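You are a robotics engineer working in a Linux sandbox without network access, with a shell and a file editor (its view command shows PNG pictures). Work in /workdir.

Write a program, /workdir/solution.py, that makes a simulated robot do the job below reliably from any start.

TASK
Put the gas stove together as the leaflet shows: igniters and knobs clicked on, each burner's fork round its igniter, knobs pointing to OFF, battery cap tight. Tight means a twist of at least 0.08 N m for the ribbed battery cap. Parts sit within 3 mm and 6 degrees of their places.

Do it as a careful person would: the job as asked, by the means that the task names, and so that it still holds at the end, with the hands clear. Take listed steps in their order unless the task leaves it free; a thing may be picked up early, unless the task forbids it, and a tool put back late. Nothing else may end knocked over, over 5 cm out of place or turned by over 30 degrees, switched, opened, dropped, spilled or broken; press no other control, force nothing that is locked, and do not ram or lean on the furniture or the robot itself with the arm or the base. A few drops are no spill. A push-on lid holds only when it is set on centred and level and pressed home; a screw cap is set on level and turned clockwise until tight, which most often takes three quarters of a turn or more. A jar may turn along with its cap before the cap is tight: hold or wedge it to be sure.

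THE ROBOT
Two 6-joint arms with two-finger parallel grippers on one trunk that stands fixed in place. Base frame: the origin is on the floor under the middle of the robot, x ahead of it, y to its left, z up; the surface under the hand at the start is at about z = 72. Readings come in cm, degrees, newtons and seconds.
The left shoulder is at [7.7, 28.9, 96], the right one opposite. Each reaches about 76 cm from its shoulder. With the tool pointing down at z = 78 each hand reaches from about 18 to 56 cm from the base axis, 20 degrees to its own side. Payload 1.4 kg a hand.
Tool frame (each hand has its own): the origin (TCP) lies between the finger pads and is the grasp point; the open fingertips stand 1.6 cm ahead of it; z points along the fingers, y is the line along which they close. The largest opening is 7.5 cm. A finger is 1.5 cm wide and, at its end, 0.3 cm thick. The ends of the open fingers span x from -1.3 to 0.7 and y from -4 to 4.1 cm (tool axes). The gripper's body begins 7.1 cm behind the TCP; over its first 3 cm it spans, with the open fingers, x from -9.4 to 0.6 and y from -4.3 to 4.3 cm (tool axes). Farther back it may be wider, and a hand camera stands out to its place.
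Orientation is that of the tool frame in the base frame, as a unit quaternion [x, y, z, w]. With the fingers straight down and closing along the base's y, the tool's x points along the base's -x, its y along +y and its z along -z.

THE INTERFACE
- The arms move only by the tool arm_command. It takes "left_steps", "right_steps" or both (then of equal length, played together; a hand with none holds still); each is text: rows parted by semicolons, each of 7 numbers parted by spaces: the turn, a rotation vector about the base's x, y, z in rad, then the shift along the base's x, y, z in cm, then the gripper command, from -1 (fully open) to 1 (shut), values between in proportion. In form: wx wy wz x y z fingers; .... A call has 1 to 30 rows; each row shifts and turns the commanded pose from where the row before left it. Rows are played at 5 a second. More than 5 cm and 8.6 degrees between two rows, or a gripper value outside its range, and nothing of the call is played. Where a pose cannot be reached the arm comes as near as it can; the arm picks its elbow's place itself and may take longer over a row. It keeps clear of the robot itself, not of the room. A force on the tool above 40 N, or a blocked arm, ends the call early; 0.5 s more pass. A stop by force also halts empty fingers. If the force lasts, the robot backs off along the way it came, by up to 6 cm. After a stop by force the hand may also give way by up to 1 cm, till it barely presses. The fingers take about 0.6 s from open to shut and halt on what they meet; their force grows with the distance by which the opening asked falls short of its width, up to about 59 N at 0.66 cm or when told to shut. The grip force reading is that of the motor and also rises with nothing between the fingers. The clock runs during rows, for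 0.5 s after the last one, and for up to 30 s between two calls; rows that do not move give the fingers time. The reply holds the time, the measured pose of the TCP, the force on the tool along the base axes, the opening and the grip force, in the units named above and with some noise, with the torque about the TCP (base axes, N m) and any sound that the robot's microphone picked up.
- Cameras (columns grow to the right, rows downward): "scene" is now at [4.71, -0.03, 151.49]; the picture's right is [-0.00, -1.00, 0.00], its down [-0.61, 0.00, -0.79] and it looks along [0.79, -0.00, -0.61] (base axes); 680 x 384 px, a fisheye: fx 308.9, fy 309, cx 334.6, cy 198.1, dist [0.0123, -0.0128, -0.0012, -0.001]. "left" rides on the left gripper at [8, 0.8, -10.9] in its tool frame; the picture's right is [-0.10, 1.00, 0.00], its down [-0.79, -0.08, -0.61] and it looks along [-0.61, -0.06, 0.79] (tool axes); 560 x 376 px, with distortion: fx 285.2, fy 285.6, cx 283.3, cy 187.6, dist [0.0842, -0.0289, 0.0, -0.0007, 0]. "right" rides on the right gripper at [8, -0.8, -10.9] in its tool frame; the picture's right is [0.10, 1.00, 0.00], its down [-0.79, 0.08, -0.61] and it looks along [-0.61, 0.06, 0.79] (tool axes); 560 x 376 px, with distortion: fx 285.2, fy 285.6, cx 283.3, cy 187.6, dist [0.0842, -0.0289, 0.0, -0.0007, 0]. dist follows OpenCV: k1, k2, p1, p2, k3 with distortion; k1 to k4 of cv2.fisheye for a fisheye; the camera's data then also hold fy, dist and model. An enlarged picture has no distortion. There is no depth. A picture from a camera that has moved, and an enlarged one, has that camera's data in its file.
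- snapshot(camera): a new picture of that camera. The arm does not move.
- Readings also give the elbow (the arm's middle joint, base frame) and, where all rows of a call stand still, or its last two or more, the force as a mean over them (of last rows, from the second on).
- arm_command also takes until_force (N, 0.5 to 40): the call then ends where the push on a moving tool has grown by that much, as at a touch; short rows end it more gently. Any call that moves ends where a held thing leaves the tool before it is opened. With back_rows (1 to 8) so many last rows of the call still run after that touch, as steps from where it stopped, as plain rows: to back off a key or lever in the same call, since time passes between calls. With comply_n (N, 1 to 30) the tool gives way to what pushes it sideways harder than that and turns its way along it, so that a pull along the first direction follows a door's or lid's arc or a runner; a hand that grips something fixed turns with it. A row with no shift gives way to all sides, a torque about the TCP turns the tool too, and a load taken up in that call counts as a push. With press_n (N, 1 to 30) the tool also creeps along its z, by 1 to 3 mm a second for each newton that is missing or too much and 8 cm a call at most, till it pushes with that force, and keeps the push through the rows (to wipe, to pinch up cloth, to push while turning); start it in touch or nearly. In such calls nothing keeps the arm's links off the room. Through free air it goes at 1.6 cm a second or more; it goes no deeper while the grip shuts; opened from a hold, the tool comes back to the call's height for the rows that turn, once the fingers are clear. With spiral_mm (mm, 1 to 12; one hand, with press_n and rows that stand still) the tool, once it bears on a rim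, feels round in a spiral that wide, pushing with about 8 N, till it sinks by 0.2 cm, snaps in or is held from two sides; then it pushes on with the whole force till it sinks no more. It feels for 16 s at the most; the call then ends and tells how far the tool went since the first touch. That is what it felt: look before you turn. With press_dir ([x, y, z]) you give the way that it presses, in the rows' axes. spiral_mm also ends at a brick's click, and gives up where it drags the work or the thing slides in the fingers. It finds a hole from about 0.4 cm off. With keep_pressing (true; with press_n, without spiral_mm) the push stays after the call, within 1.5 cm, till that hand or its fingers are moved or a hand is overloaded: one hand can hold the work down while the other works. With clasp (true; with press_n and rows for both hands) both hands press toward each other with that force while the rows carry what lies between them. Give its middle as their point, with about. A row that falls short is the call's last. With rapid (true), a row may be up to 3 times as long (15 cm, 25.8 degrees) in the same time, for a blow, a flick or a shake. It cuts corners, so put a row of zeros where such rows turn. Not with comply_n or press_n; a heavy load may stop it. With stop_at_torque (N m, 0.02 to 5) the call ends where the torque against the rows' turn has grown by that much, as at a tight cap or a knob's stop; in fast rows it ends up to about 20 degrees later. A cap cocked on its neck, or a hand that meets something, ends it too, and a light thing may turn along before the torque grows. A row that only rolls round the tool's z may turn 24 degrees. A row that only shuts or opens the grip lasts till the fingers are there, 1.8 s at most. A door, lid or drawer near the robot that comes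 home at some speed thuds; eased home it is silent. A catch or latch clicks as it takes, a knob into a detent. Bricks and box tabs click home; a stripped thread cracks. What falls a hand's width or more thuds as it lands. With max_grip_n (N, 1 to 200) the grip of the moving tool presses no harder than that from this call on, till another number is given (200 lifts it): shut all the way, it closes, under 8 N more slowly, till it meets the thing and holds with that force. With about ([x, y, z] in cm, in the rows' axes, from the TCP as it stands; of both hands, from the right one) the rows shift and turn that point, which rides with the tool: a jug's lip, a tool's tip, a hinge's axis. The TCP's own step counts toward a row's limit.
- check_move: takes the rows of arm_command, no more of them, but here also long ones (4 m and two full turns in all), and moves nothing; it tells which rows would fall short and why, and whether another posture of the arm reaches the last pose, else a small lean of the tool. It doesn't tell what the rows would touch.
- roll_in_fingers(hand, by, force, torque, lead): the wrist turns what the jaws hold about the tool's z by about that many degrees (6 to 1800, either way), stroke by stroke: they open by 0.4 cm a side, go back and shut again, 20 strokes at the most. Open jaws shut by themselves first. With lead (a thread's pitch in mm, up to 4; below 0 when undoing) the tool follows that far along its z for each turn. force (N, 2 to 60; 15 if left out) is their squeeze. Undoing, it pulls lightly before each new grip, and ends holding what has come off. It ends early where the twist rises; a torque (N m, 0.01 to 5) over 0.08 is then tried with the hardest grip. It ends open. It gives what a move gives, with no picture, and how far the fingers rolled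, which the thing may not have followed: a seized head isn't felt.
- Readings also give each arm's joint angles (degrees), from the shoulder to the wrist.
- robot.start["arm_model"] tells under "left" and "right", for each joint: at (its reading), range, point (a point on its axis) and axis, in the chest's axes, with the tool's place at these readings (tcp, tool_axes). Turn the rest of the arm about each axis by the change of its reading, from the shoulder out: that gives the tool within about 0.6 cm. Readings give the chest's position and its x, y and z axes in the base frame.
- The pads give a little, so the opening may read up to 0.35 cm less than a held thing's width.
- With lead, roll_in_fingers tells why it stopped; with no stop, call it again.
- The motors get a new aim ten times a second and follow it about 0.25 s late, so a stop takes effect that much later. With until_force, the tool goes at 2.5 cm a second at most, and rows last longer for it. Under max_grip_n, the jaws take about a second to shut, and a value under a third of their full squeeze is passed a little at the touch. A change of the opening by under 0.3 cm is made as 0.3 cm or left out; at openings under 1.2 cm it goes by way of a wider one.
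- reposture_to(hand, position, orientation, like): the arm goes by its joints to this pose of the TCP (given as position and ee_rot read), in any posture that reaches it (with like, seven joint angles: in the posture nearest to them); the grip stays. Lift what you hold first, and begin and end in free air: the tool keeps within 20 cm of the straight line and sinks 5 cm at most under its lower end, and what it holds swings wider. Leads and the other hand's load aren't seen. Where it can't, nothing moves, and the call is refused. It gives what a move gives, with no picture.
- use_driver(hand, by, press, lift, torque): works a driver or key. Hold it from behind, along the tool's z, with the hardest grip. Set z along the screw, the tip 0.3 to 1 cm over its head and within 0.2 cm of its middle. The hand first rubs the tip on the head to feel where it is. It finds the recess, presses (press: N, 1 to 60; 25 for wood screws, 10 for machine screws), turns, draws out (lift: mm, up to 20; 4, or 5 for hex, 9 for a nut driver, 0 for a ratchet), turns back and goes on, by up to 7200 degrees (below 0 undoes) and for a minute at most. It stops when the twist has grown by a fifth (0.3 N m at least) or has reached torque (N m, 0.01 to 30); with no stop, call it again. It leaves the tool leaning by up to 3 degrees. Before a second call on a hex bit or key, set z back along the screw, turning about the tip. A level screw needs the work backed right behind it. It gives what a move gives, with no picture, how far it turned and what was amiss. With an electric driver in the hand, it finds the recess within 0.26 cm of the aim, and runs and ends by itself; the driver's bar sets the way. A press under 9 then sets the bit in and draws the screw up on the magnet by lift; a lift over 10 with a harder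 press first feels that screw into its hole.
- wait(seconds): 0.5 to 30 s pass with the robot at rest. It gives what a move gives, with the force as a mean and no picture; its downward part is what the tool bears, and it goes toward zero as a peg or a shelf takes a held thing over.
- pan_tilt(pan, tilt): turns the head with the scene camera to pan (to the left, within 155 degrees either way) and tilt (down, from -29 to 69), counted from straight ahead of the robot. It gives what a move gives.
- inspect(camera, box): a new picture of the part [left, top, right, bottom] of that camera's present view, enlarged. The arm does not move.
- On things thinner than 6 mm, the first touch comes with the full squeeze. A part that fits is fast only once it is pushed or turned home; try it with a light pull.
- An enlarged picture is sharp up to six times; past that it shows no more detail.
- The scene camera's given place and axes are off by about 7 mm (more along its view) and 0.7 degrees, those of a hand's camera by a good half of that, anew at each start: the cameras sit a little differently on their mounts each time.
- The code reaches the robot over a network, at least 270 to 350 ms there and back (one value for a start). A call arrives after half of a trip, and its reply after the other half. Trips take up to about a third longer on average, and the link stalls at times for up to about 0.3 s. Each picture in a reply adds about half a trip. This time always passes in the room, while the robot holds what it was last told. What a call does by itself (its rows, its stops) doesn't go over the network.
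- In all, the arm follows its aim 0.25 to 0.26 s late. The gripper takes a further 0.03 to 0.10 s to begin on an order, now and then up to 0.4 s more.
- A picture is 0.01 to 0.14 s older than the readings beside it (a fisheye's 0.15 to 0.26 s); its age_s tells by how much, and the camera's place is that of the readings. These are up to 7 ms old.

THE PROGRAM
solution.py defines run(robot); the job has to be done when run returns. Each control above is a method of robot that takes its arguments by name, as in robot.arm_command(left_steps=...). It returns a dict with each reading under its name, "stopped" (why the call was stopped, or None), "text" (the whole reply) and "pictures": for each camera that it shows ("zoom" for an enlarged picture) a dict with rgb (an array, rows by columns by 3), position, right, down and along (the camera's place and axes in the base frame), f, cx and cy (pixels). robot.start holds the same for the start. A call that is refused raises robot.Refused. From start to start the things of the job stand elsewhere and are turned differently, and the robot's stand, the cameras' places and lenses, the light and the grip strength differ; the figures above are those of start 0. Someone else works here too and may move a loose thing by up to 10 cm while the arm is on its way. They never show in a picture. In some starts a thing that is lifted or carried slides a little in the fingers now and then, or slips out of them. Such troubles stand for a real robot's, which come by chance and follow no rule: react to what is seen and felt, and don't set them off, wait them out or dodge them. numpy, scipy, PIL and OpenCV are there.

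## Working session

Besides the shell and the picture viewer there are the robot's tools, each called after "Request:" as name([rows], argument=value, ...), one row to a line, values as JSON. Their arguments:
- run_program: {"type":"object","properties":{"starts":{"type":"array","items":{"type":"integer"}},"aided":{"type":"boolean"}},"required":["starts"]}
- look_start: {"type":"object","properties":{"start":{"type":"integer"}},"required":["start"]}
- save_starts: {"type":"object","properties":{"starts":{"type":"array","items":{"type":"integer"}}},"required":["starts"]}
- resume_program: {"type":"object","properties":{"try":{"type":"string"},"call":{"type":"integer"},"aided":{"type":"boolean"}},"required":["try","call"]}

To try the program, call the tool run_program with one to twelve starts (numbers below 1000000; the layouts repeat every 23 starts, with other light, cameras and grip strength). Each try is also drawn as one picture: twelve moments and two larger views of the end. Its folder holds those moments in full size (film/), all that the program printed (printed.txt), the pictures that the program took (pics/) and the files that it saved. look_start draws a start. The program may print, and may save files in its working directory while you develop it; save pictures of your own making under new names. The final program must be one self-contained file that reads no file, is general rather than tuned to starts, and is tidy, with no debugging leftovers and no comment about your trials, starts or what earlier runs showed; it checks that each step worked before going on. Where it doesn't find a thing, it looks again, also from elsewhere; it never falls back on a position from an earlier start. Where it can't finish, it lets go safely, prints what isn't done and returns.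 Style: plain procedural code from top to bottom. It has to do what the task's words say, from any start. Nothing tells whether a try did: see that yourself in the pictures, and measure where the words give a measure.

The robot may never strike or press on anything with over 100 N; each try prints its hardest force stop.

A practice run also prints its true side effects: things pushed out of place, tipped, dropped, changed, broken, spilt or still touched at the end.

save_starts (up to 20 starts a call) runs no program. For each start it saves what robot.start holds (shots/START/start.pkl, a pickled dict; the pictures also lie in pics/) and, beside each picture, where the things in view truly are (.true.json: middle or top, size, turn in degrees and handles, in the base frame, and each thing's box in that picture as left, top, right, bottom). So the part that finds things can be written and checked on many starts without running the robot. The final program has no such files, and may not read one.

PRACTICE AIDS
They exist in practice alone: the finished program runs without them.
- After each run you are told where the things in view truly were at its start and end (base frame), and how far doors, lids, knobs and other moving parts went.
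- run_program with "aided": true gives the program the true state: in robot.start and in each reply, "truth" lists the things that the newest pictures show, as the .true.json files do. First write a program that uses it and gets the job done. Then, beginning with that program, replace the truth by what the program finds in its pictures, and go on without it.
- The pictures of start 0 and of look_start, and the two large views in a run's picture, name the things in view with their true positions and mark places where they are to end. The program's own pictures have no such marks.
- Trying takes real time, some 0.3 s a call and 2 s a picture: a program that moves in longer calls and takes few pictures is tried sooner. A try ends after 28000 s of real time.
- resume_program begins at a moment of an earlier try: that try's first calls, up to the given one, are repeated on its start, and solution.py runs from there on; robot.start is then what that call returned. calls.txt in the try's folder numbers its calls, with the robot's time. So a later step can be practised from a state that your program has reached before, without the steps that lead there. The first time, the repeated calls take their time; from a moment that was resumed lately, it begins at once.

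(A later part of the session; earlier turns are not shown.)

```bash
cd /workdir; cat src/a_base.py src/b_shape.py src/c_parts.py
```

```text
"""Assemble the gas stove in the order of its leaflet. Lengths are in cm and angles in degrees."""
from itertools import product

import cv2
import numpy as np
from scipy.spatial.transform import Rotation

UP = np.array([0., 0., 1.])
TABLE = 72.
SIDE = {'left': 1, 'right': -1}


class Setback(Exception):
    """A step did not go as it should."""


# ---------------------------------------------------------------- frames

def turn(vector):
    return Rotation.from_rotvec(np.radians(vector)).as_matrix()


def turn_of(R):
    return np.degrees(Rotation.from_matrix(R).as_rotvec())


def frame(position=(0, 0, 0), R=np.eye(3)):
    T = np.eye(4)
    T[:3, :3], T[:3, 3] = R, position
    return T


def upright(position, yaw=0.):
    return frame(position, turn(UP * yaw))


def inverse(T):
    return frame(-T[:3, :3].T @ T[:3, 3], T[:3, :3].T)


def apply(T, points):
    return np.asarray(points, float) @ T[:3, :3].T + T[:3, 3]


def twist(x, pivot=np.zeros(3)):
    """The motion that turns by x[:3] about the pivot and shifts by x[3:]."""
    R = turn(x[:3])
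    return frame(pivot - R @ pivot + x[3:], R)


def twist_of(T, pivot=np.zeros(3)):
    return np.r_[turn_of(T[:3, :3]), apply(T, pivot) - pivot]


def yaw_of(T):
    return np.degrees(np.arctan2(T[1, 0], T[0, 0]))


def lean_of(T):
    return np.degrees(np.arccos(np.clip(T[2, 2], -1, 1)))


def wrap(angle, period=360):
    return (angle + period / 2) % period - period / 2


def length(vector):
    return np.linalg.norm(vector, axis=-1)


def spread(*deviations):
    return np.diag(np.square(np.array(deviations, float)))


# ---------------------------------------------------------------- shapes

GRAIN = .02


def raster(polygon):
    """A polygon as a bitmap, slightly shrunk so that its own edges never hide behind it."""
    polygon = np.array(polygon, float)
    corner = polygon.min(0) - .2
    cells = np.round((polygon - corner) / GRAIN).astype(np.int32)
    bitmap = np.zeros(cells.max(0)[::-1] + 10, np.uint8)
    cv2.fillPoly(bitmap, [cells], 1)
    return corner, cv2.erode(bitmap, np.ones((5, 5))) > 0


def make_shape(colour, radius, height, profile=None, plates=(), rings=(), walls=(), lines=(), period=0, axes=((0, 0),)):
    """profile: (r, z) polygon turned about each of the axes; plates: ((a, z) polygon, half thickness, yaw, offset).
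    rings (x, y, r, z, side), walls (x, y, r, z0, z1) and lines (start, end, side) are the edges that pictures show.
    A side of 1 or -1 keeps an edge only where it faces toward or away from the eye. Of a black shape
    only the outline shows, and its painted lines, whose side is None."""
    step = np.clip(radius / 14, .12, .5)
    points, tangents, sides = [], [], []
    for x, y, r, z, side in rings:
        a = np.linspace(0, 2 * np.pi, max(20, int(2 * np.pi * r / step)), endpoint=False)
        points.append(np.c_[x + r * np.cos(a), y + r * np.sin(a), z + 0 * a])
        tangents.append(np.c_[-np.sin(a), np.cos(a), 0 * a])
        sides += [side] * len(a)
    for start, end, side in lines:
        along = np.subtract(end, start)
        count = max(2, int(length(along) / step))
        points.append(start + np.outer((np.arange(count) + .5) / count, along))
        tangents.append(np.tile(along / length(along), (count, 1)))
        sides += [side] * count
    return dict(colour=colour, radius=radius, height=height, period=period, walls=walls, axes=axes,
                points=np.vstack(points), tangents=np.vstack(tangents),
                sides=np.array([side or 0 for side in sides]), painted=np.array([side is None for side in sides]),
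                profile=profile and raster(profile),
                plates=[(raster(polygon), half, turn(UP * yaw), offset) for polygon, half, yaw, offset in plates])


def lookup(bitmap, a, z):
    corner, cells = bitmap
    return cells[np.clip(((z - corner[1]) / GRAIN + .5).astype(int), 0, cells.shape[0] - 1),
                 np.clip(((a - corner[0]) / GRAIN + .5).astype(int), 0, cells.shape[1] - 1)]


def inside(shape, points):
    hit = (points[..., 2] > 0) & (points[..., 2] < shape['height']) & (length(points[..., :2]) < shape['radius'] + 2)
    near = points[hit]
    solid = np.zeros(len(near), bool)
    for axis in shape['axes'] if shape['profile'] else ():
        solid |= lookup(shape['profile'], length(near[:, :2] - axis), near[:, 2])
    for bitmap, half, R, offset in shape['plates']:
        local = near @ R
        solid |= (np.abs(local[:, 1] - offset) < half - .04) & lookup(bitmap, local[:, 0], local[:, 2])
    hit[hit] = solid
    return hit


def blocked(shape, points, eye, sense=1):
    """Whether the shape lies between the points and the eye (sense 1) or behind the points (sense -1)."""
    rays = eye - points
    rays *= sense / length(rays)[:, None]
    steps = np.r_[np.arange(.12, 2, .1), np.arange(2, 17, .25)]
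    return inside(shape, points[:, None] + steps[:, None] * rays[:, None]).any(1)


def edges(shape, eye):
    """Points and tangents of the edges that an eye sees, in the shape's frame."""
    away = (eye - shape['points'])[:, :2]
    facing = np.sum(np.cross(shape['tangents'], UP)[:, :2] * away, 1) / length(away)
    keep = (shape['sides'] == 0) | (shape['sides'] * facing > .15)
    points, tangents = [shape['points'][keep]], [shape['tangents'][keep]]
    for x, y, r, z0, z1 in shape['walls']:
        away = eye[:2] - (x, y)
        z = np.linspace(z0, z1, max(2, int((z1 - z0) / .12)) + 2)[1:-1]
        for sense in (1, -1):
            a = np.arctan2(away[1], away[0]) + sense * np.arccos(min(1, r / length(away)))
            points.append(np.c_[x + r * np.cos(a) + 0 * z, y + r * np.sin(a) + 0 * z, z])
            tangents.append(np.tile(UP, (len(z), 1)))
    points, tangents = np.vstack(points), np.vstack(tangents)
    seen = ~blocked(shape, points, eye)
    if shape['colour'] == 'black':
        painted = np.r_[shape['painted'][keep], np.zeros(len(points) - keep.sum(), bool)]
        seen &= painted | ~blocked(shape, points, eye, -1)
    return points[seen], tangents[seen]


def centred(*items):
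    return [(0, 0, *item) for item in items]


def box(a0, a1, z0, z1):
    return [(a0, z0), (a1, z0), (a1, z1), (a0, z1)]


def path(corners, side=0):
    return [(start, end, side) for start, end in zip(corners, corners[1:])]


def plate_edges(outline, half, yaw):
    lines = [line for y in (half, -half) for line in path([(a, y, z) for a, z in outline])]
    lines += [((a, -half, z), (a, half, z), 0) for a, z in outline[1:-1]]
    return [(turn(UP * yaw) @ start, turn(UP * yaw) @ end, side) for start, end, side in lines]


# The stove's frame: x to its right, y to its back, the origin on the table under its middle.
TOP, BURNER_X, BURNER_Y, PANEL_Y, FOOT = 6.2, 10., 3.72, -8.088, 5.55
IGNITER_Y = {-1: BURNER_Y - 3.76, 1: BURNER_Y - 3.165}


def stove_shape():
    rings = [(0, PANEL_Y, 1.035, TOP, 1), (0, PANEL_Y, 1.035, TOP + .74, -1)]
    walls = [(0, PANEL_Y, 1.035, TOP + .1, TOP + .64)]
    for side in (-1, 1):
        x, y = side * BURNER_X, BURNER_Y
        rings += [(x, y, 5.966, TOP, 0), (x, y, 5.966, 3.2, -1), (x, y, 1.613, 5.155, 0), (x, y, .955, 5.005, 0),
                  (x, IGNITER_Y[side], .807, 4.765, 0), (x, IGNITER_Y[side], .34, 4.665, 0),
                  (x, PANEL_Y, 1.455, TOP + .71, -1)]
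        walls.append((x, PANEL_Y, .3, TOP + .9, TOP + 1.6))
        for foot in [(x + a, y + b, .778) for a in (-FOOT, FOOT) for b in (-FOOT, FOOT)]:
            rings += [(*foot, TOP, 1), (*foot, TOP + .455, -1)]
            walls.append((*foot, TOP + .05, TOP + .4))
    rim = path([(20.39, -12, 6.1), (20.39, 12, 6.1)], -1) + path([(19, 13, 6.1), (-19, 13, 6.1)], -1)
    rim += path([(-20.39, 12, 6.1), (-20.39, -12, 6.1)], -1)
    well = [(0, 0), (9.2, 0), (9.2, TOP), (5.97, TOP), (5.97, 3.2), (1.61, 3.2), (1.61, 5.15), (1.1, 5.15), (1.1, 3), (0, 3)]
    return make_shape('light', 23, TOP, well, [(box(-20.4, 20.4, 0, TOP), 5, 0, -8)], rings, walls, rim, 360,
                      ((-BURNER_X, BURNER_Y), (BURNER_X, BURNER_Y)))


def head_shape(r):
    tip, fork = -1.36 - r, []
    for a, b in ((.625, 1.085), (-.625, -1.085)):
        fork += path([(a, .1 - r, 2.3), (a, tip, 2.3), (a, tip, 1.58), (b, tip, 1.58), (b, tip, 2.3), (b, .3 - r, 2.3)])
        fork += path([(a, tip, 2.3), (b, tip, 2.3)])
    profile = [(.93, 0), (1.5, 0), (1.5, 1.5), (r, 1.5), (r, 2.3), (r - .78, 2.3), (r - .78, 2.68), (r - .88, 2.8),
               (r - 1.165, 2.8), (r - 1.165, 2.3), (.93, 2.3)]
    rings = centred((r, 2.3, 0), (r, 1.5, 1), (1.5, 0, 1), (r - 1.165, 2.8, 0), (.93, 2.3, 0), (r - .78, 2.3, 1))
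    return make_shape('light', r, 2.8, profile, [(box(r - .3, -tip, 1.58, 2.3), .23, -90, y) for y in (.855, -.855)],
                      rings, centred((r, 1.5, 2.3), (1.5, 0, 1.5)), fork, 360)


def flame_ring_shape(r):
    return make_shape('brass', r, 1.3, box(r - .57, r, 0, 1.3), walls=centred((r, 0, 1.26)),
                      rings=centred((r - .04, 1.3, -1), (r, 1.26, 1), (r, 0, 1), (r - .56, 1.3, 1), (r - .57, 0, -1)))


def cap_shape(r):
    return make_shape('black', r, 1.5, [(0, 0), (r - .9, 0), (r - .9, .5), (r, .5), (r, 1.25), (0, 1.5)],
                      rings=centred((r, 1.25, 0), (r, .5, 0)), walls=centred((r, .5, 1.25)))


def knob_shape():
    fin = [(-1.59, .92), (-1.59, 2.6), (1.59, 2.6), (1.59, .92)]
    pointer = path([(.17, -1.5, 2.61), (.17, -.14, 2.61), (-.17, -.14, 2.61), (-.17, -1.5, 2.61)], None)
    pointer += [((x, -1.62, 1.2), (x, -1.62, 2.45), None) for x in (.17, -.17)]
    return make_shape('black', 1.785, 2.6, box(0, 1.785, 0, .92), [(box(-1.59, 1.59, .5, 2.6), .45, 90, 0)],
                      centred((1.785, 0, 0), (1.785, .92, 0)), centred((1.785, 0, .92)),
                      plate_edges(fin, .45, 90) + pointer, 360)


def support_shape():
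    prong = [(8.24, 2.38), (8.24, 4.9), (2.22, 4.9), (2.22, 4.07), (7.21, 4.07), (7.21, 2.38)]
    yaws = (45, 135, 225, 315)
    plates = [(outline, half, yaw, 0) for yaw in yaws for outline, half in ((prong, .284), (box(7.52, 8.18, 0, 2), .33))]
    return make_shape('black', 8.27, 4.9, box(7.37, 8.274, 1.75, 2.38), plates,
                      centred(*[(r, z, 0) for r in (7.37, 8.274) for z in (1.75, 2.38)]),
                      [(x, y, .39, .3, 1.75) for x in (-FOOT, FOOT) for y in (-FOOT, FOOT)],
                      [line for yaw in yaws for line in plate_edges(prong, .284, yaw)], 90)


def fingers_shape(opening):
    outline = [(-4.32, .167, -2.54), (-.84, 0, 1.48), (.47, 0, 1.56), (.47, .29, 1.56), (.47, .77, -1.1), (.47, 1.59, -3.04)]
    return make_shape('light', 1, 0, lines=[line for side in (1, -1) for line in
                                            path([(x, side * (opening / 2 + y), z) for x, y, z in outline])])


RACK_CORNERS = [(-12.5, -2), (12.5, -2), (12.5, 2), (-12.5, 2), (-12.5, -2)]
SHAPES = {
    'stove': stove_shape(),
    'rack': make_shape('brass', 11, 2, plates=[(box(-12.5, 12.5, 0, 2), 2, 0, 0)], period=180,
                       lines=path([(*c, 1.97) for c in RACK_CORNERS]) + path([(*c, 0) for c in RACK_CORNERS], 1)),
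    'igniter': make_shape('light', .5, 4.8, [(0, 0), (.3, 0), (.3, 1.03), (.5, 1.03), (.5, 3.9), (.3, 4.3), (.1, 4.3),
                                             (.1, 4.8), (0, 4.8)],
                          rings=centred((.17, .03, 1), (.518, 1.03, 1), (.3, 4.345, 0), (.1, 4.83, -1)),
                          walls=centred((.3, .25, 1.03), (.518, 1.03, 3.9), (.1, 4.4, 4.8))),
    'mixer tube': make_shape('brass', .9, 4, box(.66, .9, 0, 4), walls=centred((.9, .1, 3.9)),
                             rings=centred((.88, 3.97, -1), (.66, 4, 0), (.9, .1, 1))),
    'battery': make_shape('brass', .7, 5, box(0, .7, 0, 4.85), walls=centred((.7, 0, 4.85)),
                          rings=centred((.7, 4.85, 0), (.7, 3.2, 1), (.7, 0, 1))),
    'drip ring': make_shape('light', 6.8, 1.8, [(4.58, 0), (5.9, 0), (5.9, 1.1), (6.8, 1.1), (6.8, 1.8), (6.48, 1.8), (4.58, .3)],
                            rings=centred((4.58, 0, -1), (4.58, .29, 0), (5.68, 1.15, -1), (6.79, 1.8, 0), (6.79, 1.09, 1))),
    'large burner head': head_shape(2.893), 'small burner head': head_shape(2.293),
    'large flame ring': flame_ring_shape(2.846), 'small flame ring': flame_ring_shape(2.246),
    'large burner cap': cap_shape(2.925), 'small burner cap': cap_shape(2.325),
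    'bezel': make_shape('light', 2.3, .8, [(1.51, 0), (2.28, 0), (2.28, .72), (2.2, .8), (1.59, .8), (1.51, .72)],
                        rings=centred((2.2, .8, 0), (2.28, .72, 1), (2.28, 0, 1), (1.59, .8, 0), (1.51, .72, -1), (1.51, 0, -1))),
    'knob': knob_shape(),
    'battery cap': make_shape('black', 1.5, 2.6, [(0, 0), (1.5, 0), (1.5, 2.14), (1.31, 2.6), (0, 2.6)],
                              rings=centred((1.5, 0, 0), (1.5, 2.14, 0), (1.31, 2.6, 0)), walls=centred((1.5, 0, 2.14))),
    'pan support': support_shape(),
}
ON_TABLE = ['rack', 'battery cap', *2 * ['drip ring', 'bezel', 'knob', 'pan support'],
            *[size + part for size in ('large ', 'small ') for part in ('burner head', 'flame ring', 'burner cap')]]
IN_RACK = [('mixer tube', (-10, 0, .6)), ('igniter', (-5, 0, 1)), ('battery', (0, 0, .6)), ('igniter', (5, 0, 1)),
           ('mixer tube', (10, 0, .6))]
# Convex pieces of a finger: x, z, and how far its inner and outer faces lie from the jaw's plane.
FINGER_PIECES = [[(-.86, 1.5, 0, .32), (.48, 1.58, 0, .32), (.48, -1.1, 0, .8), (-4.4, -2.5, .1, 1.9), (.48, -3, 0, 1.65)],
                 [(-4.4, -2.5, .1, 1.9), (.48, -3, 0, 1.65), (-9.9, -4, 0, 2.9), (-9.9, -8, 0, 2.9), (.6, -8, 0, 2.6)],
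                 [(x, z, -4, .6) for x in (-9.4, .6) for z in (-6.3, -9)]]


def handling(width, tip, rims=(), hover=1., weight=.3, grip=25, push=0, aim=.07, stop=0., steep=60, play=2.2, rests=False):
    """How a part is handled. tip: the fingertips' height over its bottom; rims: how high over its seat it meets a rim,
    and how low it must then get; hover: how high it must be to clear what it goes over; push: the force for a click;
    aim: the miss allowed; stop: how high over its seat it is let go; steep: the tool's greatest tilt;
    play: how much wider the fingers open; rests: whether the fingertips come to rest on something before they shut."""
    return dict(width=width, tip=tip, rims=rims, hover=hover, weight=weight, grip=grip, push=push, aim=aim, stop=stop,
                steep=steep, play=play, rests=rests or not tip)


HANDLING = {
    'igniter': handling(1., 1.9, [(.97, .55)], 3., .05, 45, 16, .05),
    'mixer tube': handling(1.8, 2.3, [(1.95, 1.5)], 3.8, .15),
    'drip ring': handling(.8, .5, [(1.1, .9)], 4.8, 1.8, 200, aim=.1, stop=.6, steep=0, play=1.1),
    'large burner head': handling(5.79, 0, [(2.05, 1.6)], 3.9, .8),
    'small burner head': handling(4.59, 0, [(2.05, 1.6)], 3.9, .5),
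    'large flame ring': handling(5.69, 0, [(.5, .25)], 2.4, .7),
    'small flame ring': handling(4.49, 0, [(.5, .25)], 2.4, .5),
    'large burner cap': handling(5.85, 0, [(.5, .75)], 2.4, .7, stop=.3),
    'small burner cap': handling(4.65, 0, [(.5, .75)], 2.4, .5, stop=.3),
    'bezel': handling(4.56, 0, [(.71, .35)], 2.9, .1),
    'battery': handling(1.4, 3.4, [(3.75, 3.3)], 5.6, .25, stop=.7),
    'knob': handling(1., 1.13, [(.8, .46)], 2.7, .15, 45, 16, steep=30, play=1.4, rests=True),
    'battery cap': handling(3., 1., [(2., 1.6), (.65, .95)], 3.8, .1, 15, stop=.65, steep=35),
    'pan support': handling(.57, 3.8, [(.45, .23)], 3., 4.4, 200, aim=.1),
}
# How parts are gripped that are only brought nearer.
FETCHING = {kind: part for kind, part in HANDLING.items() if not part['tip'] or kind == 'pan support'}
FETCHING.update({'knob': handling(3.57, 0, weight=.15, play=1.6), 'battery cap': handling(3., 1.4, weight=.1, grip=15)})


def seat_of(kind, side):
    """Where a part belongs in the stove's frame, on its left (side -1) or right (side 1)."""
    x = side * BURNER_X
    places = {'igniter': (x, IGNITER_Y.get(side), 3.8), 'tube': (x, BURNER_Y, 3.2), 'drip ring': (x, BURNER_Y, 5.1),
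              'head': (x, BURNER_Y, 5.16), 'flame ring': (x, BURNER_Y, 7.46), 'burner cap': (x, BURNER_Y, 8.26),
              'bezel': (x, PANEL_Y, TOP), 'knob': (x, PANEL_Y, 7.1), 'battery': (0, PANEL_Y, 3.19),
              'battery cap': (0, PANEL_Y, TOP), 'support': (x, BURNER_Y, TOP)}
    return next(frame(place) for name, place in places.items() if kind.endswith(name))
```

```bash
cd /workdir; cat src/d_vision.py src/e_find.py
```

```text
# ---------------------------------------------------------------- pictures

def read_picture(data):
    R = Rotation.from_matrix(np.column_stack([data['right'], data['down'], data['along']])).as_matrix()
    rgb = np.asarray(data['rgb'], np.float32)
    return dict(pose=frame(data['position'], R), focus=np.array([data['f'], data.get('fy', data['f'])]),
                middle=np.array([data['cx'], data['cy']]), dist=data.get('dist'), model=data.get('model'),
                rgb=cv2.GaussianBlur(rgb, (0, 0), .8), size=np.array(rgb.shape[1::-1]),
                raw=np.asarray(data['rgb'], np.uint8),  # dev
                hidden=np.zeros(rgb.shape[:2], np.uint8))


def lens(picture, points):
    """Pixels of points given in the camera's frame."""
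    xy = points[..., :2] / np.maximum(points[..., 2:], 1e-2)
    r2, k = np.sum(xy * xy, -1, keepdims=True), picture['dist']
    if picture['model'] == 'fisheye':
        r = np.sqrt(r2) + 1e-9
        t2 = np.arctan(r) ** 2
        xy = xy * np.sqrt(t2) * (1 + t2 * (k[0] + t2 * (k[1] + t2 * (k[2] + t2 * k[3])))) / r
    elif picture['model'] == 'radial':
        r2, p = np.minimum(r2, 2.2), np.array([k[3], k[2]])
        xy = xy * (1 + r2 * (k[0] + r2 * (k[1] + r2 * k[4])) + 2 * np.clip(xy @ p, -.01, .01)[..., None]) + r2 * p
    return xy * picture['focus'] + picture['middle']


def project(picture, points):
    return lens(picture, apply(inverse(picture['pose']), points))


def in_view(picture, pixels):
    cell = np.clip(pixels + .5, 0, picture['size'] - 1).astype(int)
    within = ((pixels > 3) & (pixels < picture['size'] - 4)).all(-1)
    return within & (picture['hidden'][cell[..., 1], cell[..., 0]] == 0)


def normals(picture, points, tangents):
    pixels = project(picture, points)
    along = project(picture, points + .01 * tangents) - pixels
    return pixels, along[:, ::-1] * (-1, 1) / (length(along)[:, None] + 1e-12)


def direction_of(across):
    return np.round(np.arctan2(across[:, 1], across[:, 0]) / (np.pi / 8)).astype(int) % 8


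def edge_maps(picture, blur):
    """How strongly each pixel lies on an edge, for eight directions of the edge's normal."""
    if 'edges' not in picture:
        gx, gy = (cv2.Sobel(picture['rgb'], cv2.CV_32F, *order) / 8 for order in ((1, 0), (0, 1)))
        xx, xy, yy = (gx * gx).sum(2), (gx * gy).sum(2), (gy * gy).sum(2)
        strength, angle = np.sqrt(xx + yy), np.arctan2(2 * xy, xx - yy) / 2
        strength = strength / (strength + 10)
        picture['edges'] = [np.where(picture['hidden'], .06, strength * np.cos(angle - k * np.pi / 8) ** 8)
                            .astype(np.float32) for k in range(8)]
    grow = np.ones((2 * int(blur / 2 + .5) + 1,) * 2)
    return np.array([cv2.GaussianBlur(cv2.dilate(layer, grow), (0, 0), blur * .7) for layer in picture['edges']])


def find_edges(picture, pixels, across, reach):
    """Along each normal, the offset of the best edge within reach, and whether there is one."""
    offsets = np.arange(-reach - 1, reach + 1.01, .5)
    line = (pixels[:, None] + offsets[:, None] * across[:, None]).astype(np.float32)
    colours = cv2.remap(picture['rgb'], line[..., 0], line[..., 1], cv2.INTER_CUBIC, borderMode=cv2.BORDER_REPLICATE)
    slope = length(colours[:, 2:] - colours[:, :-2])
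    before, here, after = slope[:, :-2], slope[:, 1:-1], slope[:, 2:]
    offsets = offsets[2:-2]
    merit = np.where((here > before) & (here >= after), here * np.exp(-.5 * (offsets / (.6 * reach)) ** 2), 0)
    best = np.arange(len(pixels)), merit.argmax(1)
    fine = .25 * (before - after)[best] / np.minimum((before - 2 * here + after)[best], -1e-6)
    return offsets[best[1]] + np.clip(fine, -.5, .5), (merit[best] > 2.5) & in_view(picture, pixels)


def visible_edges(picture, shape, T, others):
    eye = picture['pose'][:3, 3]
    points, tangents = edges(shape, apply(inverse(T), eye))
    points, tangents = apply(T, points), tangents @ T[:3, :3].T
    seen = apply(inverse(picture['pose']), points)[:, 2] > 3
    for other, place in others:
        seen &= ~blocked(other, apply(inverse(place), points), apply(inverse(place), eye))
    return points[seen], tangents[seen]


def search_pose(picture, points, tangents, doubt, pivot):
    """The motion, drawn from the doubt and narrowed in rounds, that best lays the points on the picture's edges."""
    random = np.random.default_rng(0)
    pixels, across = normals(picture, points, tangents)
    keep = np.flatnonzero((np.abs(pixels - picture['size'] / 2) < picture['size'] * .6).all(1))
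    if len(keep) < 12:
        return np.zeros(6)
    keep = random.permutation(keep)[:220]
    layer = direction_of(across[keep])
    root, weight, view = np.linalg.cholesky(doubt).T, np.linalg.inv(doubt), inverse(picture['pose'])
    tries, blur, scale = random.normal(size=(2000, 6)) @ root * 1.2, None, .4
    tries[0] = 0
    while True:
        moved = (points[keep] - pivot) @ turn(tries[:, :3]).transpose(0, 2, 1) + (pivot + tries[:, None, 3:])
        where = lens(picture, apply(view, moved))
        blur = np.clip(np.median(length(where - pixels[keep])) / 5, 2.5, 12) if blur is None else blur * .6
        cell = np.clip(where + .5, 0, picture['size'] - 1).astype(int)
        score = edge_maps(picture, blur)[layer, cell[..., 1], cell[..., 0]]
        score = np.where((np.abs(cell - where) < 1).all(-1), score, .06).mean(1)
        best = tries[np.argsort(.002 * np.sum(tries @ weight * tries, 1) - score)[:20]]
        if blur < 1.6:
            return best[0]
        tries = np.vstack([best, np.repeat(best, 45, 0) + random.normal(size=(900, 6)) @ root * scale])
        scale *= .5


def fit_pose(picture, shape, T, doubt, others=(), pivot=None, search=True):
    """Fit a shape's pose to the picture, from T with the given covariance of twists about the pivot.
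    Gives the pose, the share of its edges that the picture confirms, and the doubt that is left."""
    pivot = apply(T, UP * shape['height'] / 2) if pivot is None else pivot
    x, start = np.zeros(6), T
    if search:
        x = search_pose(picture, *visible_edges(picture, shape, T, others), doubt, pivot)
    zoom = np.clip(picture['focus'][0] / 600, 1, 1.6)
    # Blur and shading shift an outline slightly, so its size tells the distance only roughly.
    depth = np.r_[0, 0, 0, pivot - picture['pose'][:3, 3]] * .025 / max(shape['radius'], shape['height'] / 2)
    for reach in np.array([5, 3.5, 2.5, 2.5]) * zoom:
        T = twist(x, pivot) @ start
        if reach > 3 * zoom:
            points, tangents = visible_edges(picture, shape, T, others)
            points, tangents = apply(start @ inverse(T), points), tangents @ T[:3, :3] @ start[:3, :3].T
        if len(points) < 12:
            return start, 0., doubt
        pixels, across = normals(picture, apply(twist(x, pivot), points), tangents @ turn(x[:3]).T)
        offsets, found = find_edges(picture, pixels, across, reach)
        goal = pixels + offsets[:, None] * across
        for _ in range(3):
            misses = [np.sum((project(picture, apply(twist(x + dx, pivot), points)) - goal) * across, 1)[found]
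                      for dx in np.vstack([np.zeros(6), 1e-3 * np.eye(6)])]
            slopes = (np.array(misses[1:]) - misses[0]) / 1e-3
            trust = 1 / (1 + (misses[0] / (.25 * reach)) ** 2) / zoom ** 2
            information = slopes * trust @ slopes.T
            evidence = information @ x - slopes @ (trust * misses[0])
            x = np.linalg.solve(information + np.linalg.inv(doubt + np.outer(depth, depth)), evidence)
    share = np.sum(np.abs(misses[0]) < .8 * zoom) / max(in_view(picture, pixels).sum(), 25)
    x = doubt @ np.linalg.solve(doubt + np.outer(depth, depth), x)
    information = np.linalg.solve(np.eye(6) + information @ np.outer(depth, depth), information)
    return twist(x, pivot) @ start, share, np.linalg.inv(information + np.linalg.inv(doubt))
# ---------------------------------------------------------------- finding things

def colours(picture):
    """How far each pixel looks like the table, and like light, black and brass things, judged against the table's
    own colour. What is dark and has the table's tint may be a shadow or a black thing."""
    if 'colours' not in picture:
        rgb = picture['rgb'] + 2
        green = (rgb[..., 1] > 1.1 * rgb[..., 0]) & (rgb[..., 1] > 1.05 * rgb[..., 2])
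        red, light, blue = np.log(rgb / np.median(rgb[green] if green.any() else rgb[0], 0)).transpose(2, 0, 1)
        dark, tinted = light < -.8, red - light > .11
        brass = tinted & (blue - red < -.55)
        picture['colours'] = dict(table=~tinted * np.where(dark, .6, 1), black=(dark & ~brass) * np.where(tinted, 1, .7),
                                  brass=brass, light=tinted & ~dark & ~brass)
    return picture['colours']


def share_of(picture, colour, points):
    """The share of the points that show a colour; a point out of sight counts as a third."""
    pixels = project(picture, points)
    cell = np.clip(pixels + .5, 0, picture['size'] - 1).astype(int)
    return np.where(in_view(picture, pixels), colours(picture)[colour][cell[..., 1], cell[..., 0]], .33).mean(-1)


def samples(shape):
    """Points that show a shape's colour from above, and points in the air around it."""
    if 'body' not in shape:
        reach = shape['radius'] + 1.4
        points = np.random.default_rng(0).uniform((-reach, -reach, 0), (reach, reach, shape['height']), (60000, 3))
        solid = inside(shape, points)
        upper = ~inside(shape, points + UP * .2) & (points[:, 2] > .4 * shape['height'])
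        shape['body'] = points[solid & (upper | (shape['colour'] == 'black'))][:70]
        beside = [inside(shape, points + .7 * np.array([np.cos(a), np.sin(a), 0])) for a in np.arange(8) * np.pi / 4]
        shape['air'] = points[~solid & np.any(beside, 0)][:200]
    return shape['body'], shape['air']


def likeness(picture, kind, places, yaw):
    """From -1 to 1, how well the colours at these nearby places match a thing of this kind."""
    shape, R = SHAPES[kind], turn(UP * yaw)
    body, air = samples(shape)
    eye = (picture['pose'][:3, 3] - places.mean(0)) @ R
    air = air[~blocked(shape, air, eye) & ~blocked(shape, air, eye, -1)]
    body, air = (places[:, None] + points @ R.T for points in (body, air))
    around = share_of(picture, 'table', air) - share_of(picture, shape['colour'], air)
    return share_of(picture, shape['colour'], body) + (around - 1) / 2


def table_grid(middle, reach, step):
    x, y = np.meshgrid(np.arange(-reach, reach, step), np.arange(-reach, reach, step))
    return np.c_[middle[0] + x.ravel(), middle[1] + y.ravel(), np.full(x.size, TABLE)]


def hide(picture, points, margin):
    """Leave out the part of a picture that lies within these points' outline."""
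    points = apply(inverse(picture['pose']), points)
    if (points[:, 2] > 1).sum() > 2:
        hull = cv2.convexHull(np.clip(lens(picture, points[points[:, 2] > 1]), -9000, 9000).astype(np.int32))
        cv2.fillPoly(picture['hidden'], [hull], 1)
        cv2.polylines(picture['hidden'], [hull], True, 1, 2 * margin)
        picture.pop('edges', None)


def pointer_merit(picture, T):
    """Below zero unless a knob's fin is plainly brighter on the side where its pointer should be."""
    line = np.array([(0, y, 2.6) for y in (-1.3, -.9, -.5, .5, .9, 1.3)])
    cell = np.clip(project(picture, apply(T, line)) + .5, 0, picture['size'] - 1).astype(int)
    brightness = picture['rgb'][cell[:, 1], cell[:, 0], 1]
    return np.clip(np.log((brightness[:3].mean() + 5) / (brightness[3:].mean() + 5)) - 1.2, -1, .1)


def find_fin(picture, T):
    """A knob's pose, turned so that its fin lies on the picture's edges and its pointer on a bright line."""
    poses, merits, maps = [T @ upright((0, 0, 0), yaw) for yaw in range(0, 360, 8)], [], edge_maps(picture, 2)
    for pose in poses:
        pixels, across = normals(picture, *visible_edges(picture, SHAPES['knob'], pose, ()))
        cell = np.clip(pixels + .5, 0, picture['size'] - 1).astype(int)
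        merits.append(maps[direction_of(across), cell[:, 1], cell[:, 0]].mean() + pointer_merit(picture, pose) / 8)
    return poses[np.argmax(merits)]


def find_fork(picture, kind, T):
    """A burner head's pose, turned so that its fork lies on the picture's edges and on a light colour."""
    along, maps = -SHAPES[kind]['radius'] - np.linspace(.15, 1.3, 6), edge_maps(picture, 1.5)
    prongs, gaps, sides = ([(x, y, 2.3) for x in across for y in along]
                           for across in ((-.85, .85), (-1.6, 0, 1.6), (-1.08, -.62, .62, 1.08)))
    poses, merits = [T @ upright((0, 0, 0), yaw) for yaw in range(0, 360, 3)], []
    for pose in poses:
        pixels, across = normals(picture, apply(pose, sides), pose[:3, 1])
        cell = np.clip(pixels + .5, 0, picture['size'] - 1).astype(int)
        light = share_of(picture, 'light', apply(pose, prongs)) - share_of(picture, 'light', apply(pose, gaps)) / 2
        merits.append(maps[direction_of(across), cell[:, 1], cell[:, 0]].mean() + light / 2)
    return poses[np.argmax(merits)]


def find_prongs(picture, T):
    """A pan support's pose, turned so that its prongs lie on black."""
    prongs = [(x * a, y * a, 4.5) for a in np.linspace(1.8, 4.8, 9) for x in (-1, 1) for y in (-1, 1)]
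    return max((T @ upright((0, 0, 0), yaw) for yaw in sorted(range(-45, 45, 3), key=abs)),
               key=lambda pose: share_of(picture, 'black', apply(pose, prongs)))


def fit_thing(picture, kind, T, doubt, others=()):
    """As fit_pose, for a loose thing whose fork, prongs or pointer may lie another way than T has it."""
    fit = fit_pose(picture, SHAPES[kind], T, doubt, others)
    if kind.endswith(('head', 'support', 'knob')) and fit[1] > 0:
        turned = (find_fin(picture, fit[0]) if kind == 'knob' else
                  find_fork(picture, kind, fit[0]) if kind.endswith('head') else find_prongs(picture, fit[0]))
        if abs(wrap(yaw_of(turned) - yaw_of(fit[0]))) > 5:
            again = fit_pose(picture, SHAPES[kind], upright((*turned[:2, 3], T[2, 3]), yaw_of(turned)),
                             doubt / 4 + spread(0, 0, 3, 0, 0, 0), others)
            return max(again, fit, key=lambda fit: fit[1] + pointer_merit(picture, fit[0])) if kind == 'knob' else again
    return fit


def refine(picture, kind, place, yaw):
    """The merit and the pose of a thing that stands near a place."""
    T, share, _ = fit_thing(picture, kind, upright(place, yaw), spread(.2, .2, 15, .4, .4, .1))
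    return share + likeness(picture, kind, T[None, :3, 3], yaw_of(T))[0] + (kind == 'knob') * pointer_merit(picture, T), T


def sightings(picture, kind, grid, count):
    """Likely poses of things of a kind on the table, each with its merit."""
    shape, found = SHAPES[kind], []
    step = {'rack': 6, 'pan support': 15}.get(kind, 30)
    for yaw in np.arange(0, 180 if kind == 'knob' else shape['period'] or 1, step):
        body, air = (points @ turn(UP * yaw).T for points in samples(shape))
        places = grid[share_of(picture, shape['colour'], grid[:, None] + body[:3]) > .3]
        places = places[share_of(picture, shape['colour'], places[:, None] + body[:12]) > .5]
        places = places[share_of(picture, 'table', places[:, None] + air[:30]) > .15]
        cells = np.round(places[:, :2] / (.14 * (picture['pose'][2, 3] - TABLE))) @ (1, 1000)
        for cell in np.unique(cells):
            near = places[cells == cell]
            found += [(merit, place, yaw) for merit, place in zip(likeness(picture, kind, near, yaw), near) if merit > .4]
    chosen = []
    for merit, place, yaw in sorted(found, key=lambda item: -item[0]):
        if len(chosen) < count and all(length(place - other[:3, 3]) > shape['radius'] + 1.5 for _, other in chosen):
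            chosen.append(refine(picture, kind, place, yaw))
    return chosen


def find_things(pictures, wanted, grid):
    """Poses of the wanted kinds (a list, with repeats) among the grid's places. Big things are found first
    and then left out of the pictures, so that no piece of them passes for a small thing."""
    things, wanted = [], list(wanted)
    for least, most in ((4, 99), (2, 4), (0, 2)):
        kinds = {kind for kind in wanted if least < SHAPES[kind]['radius'] <= most}
        found = []
        for picture in pictures:
            places = grid[in_view(picture, project(picture, grid))]
            found += [(merit, kind, T) for kind in kinds
                      for merit, T in sightings(picture, kind, places, wanted.count(kind) + 1 + (most < 5))]
        for merit, kind, T in sorted(found, key=lambda item: -item[0]):
            free = all(length(T[:3, 3] - thing['pose'][:3, 3]) > 2.5 for thing in things)
            note('sighting', kind, merit, T[:3, 3], yaw_of(T), free and kind in wanted, level=2)  # dev
            if merit > 1.1 and kind in wanted and free:
                wanted.remove(kind)
                things.append(dict(kind=kind, pose=T))
                for picture in pictures:
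                    hide(picture, apply(T, SHAPES[kind]['points']), 1)
    return things


def find_stove(picture):
    """The stove's rough pose: a light top with two dark wells, and free table in front and at the sides."""
    top = [(x, y, TOP) for x in (-18.5, 0, 18.5) for y in (-11.5, -4, 3.7, 11.5)] + [(x, -4, TOP) for x in (-10, 10)]
    floor = [(x + a, BURNER_Y + b, 3.2) for x in (-10, 10) for a, b in ((-3, 1), (3, 1), (-2, 3.5), (2, 3.5))]
    around = [(x, y, TOP) for x in (-22.5, 22.5) for y in (-8, 0, 10)] + [(x, -14.5, 0) for x in (-18, -14, 14, 18)]
    grid, best = table_grid((50, 0), 80, 1.), (.5, None)
    grid = grid[share_of(picture, 'light', grid[:, None] + np.array(top)[5:7]) > .4]
    for yaw in range(-150, -29, 5):
        merit = sum(share_of(picture, colour, grid[:, None] + np.array(points) @ turn(UP * yaw).T)
                    for colour, points in (('light', top), ('black', floor), ('table', around))) / 3
        if len(grid) and merit.max() > best[0]:
            best = merit.max(), upright(grid[merit > merit.max() - .01].mean(0), yaw)
    return best[1]
```

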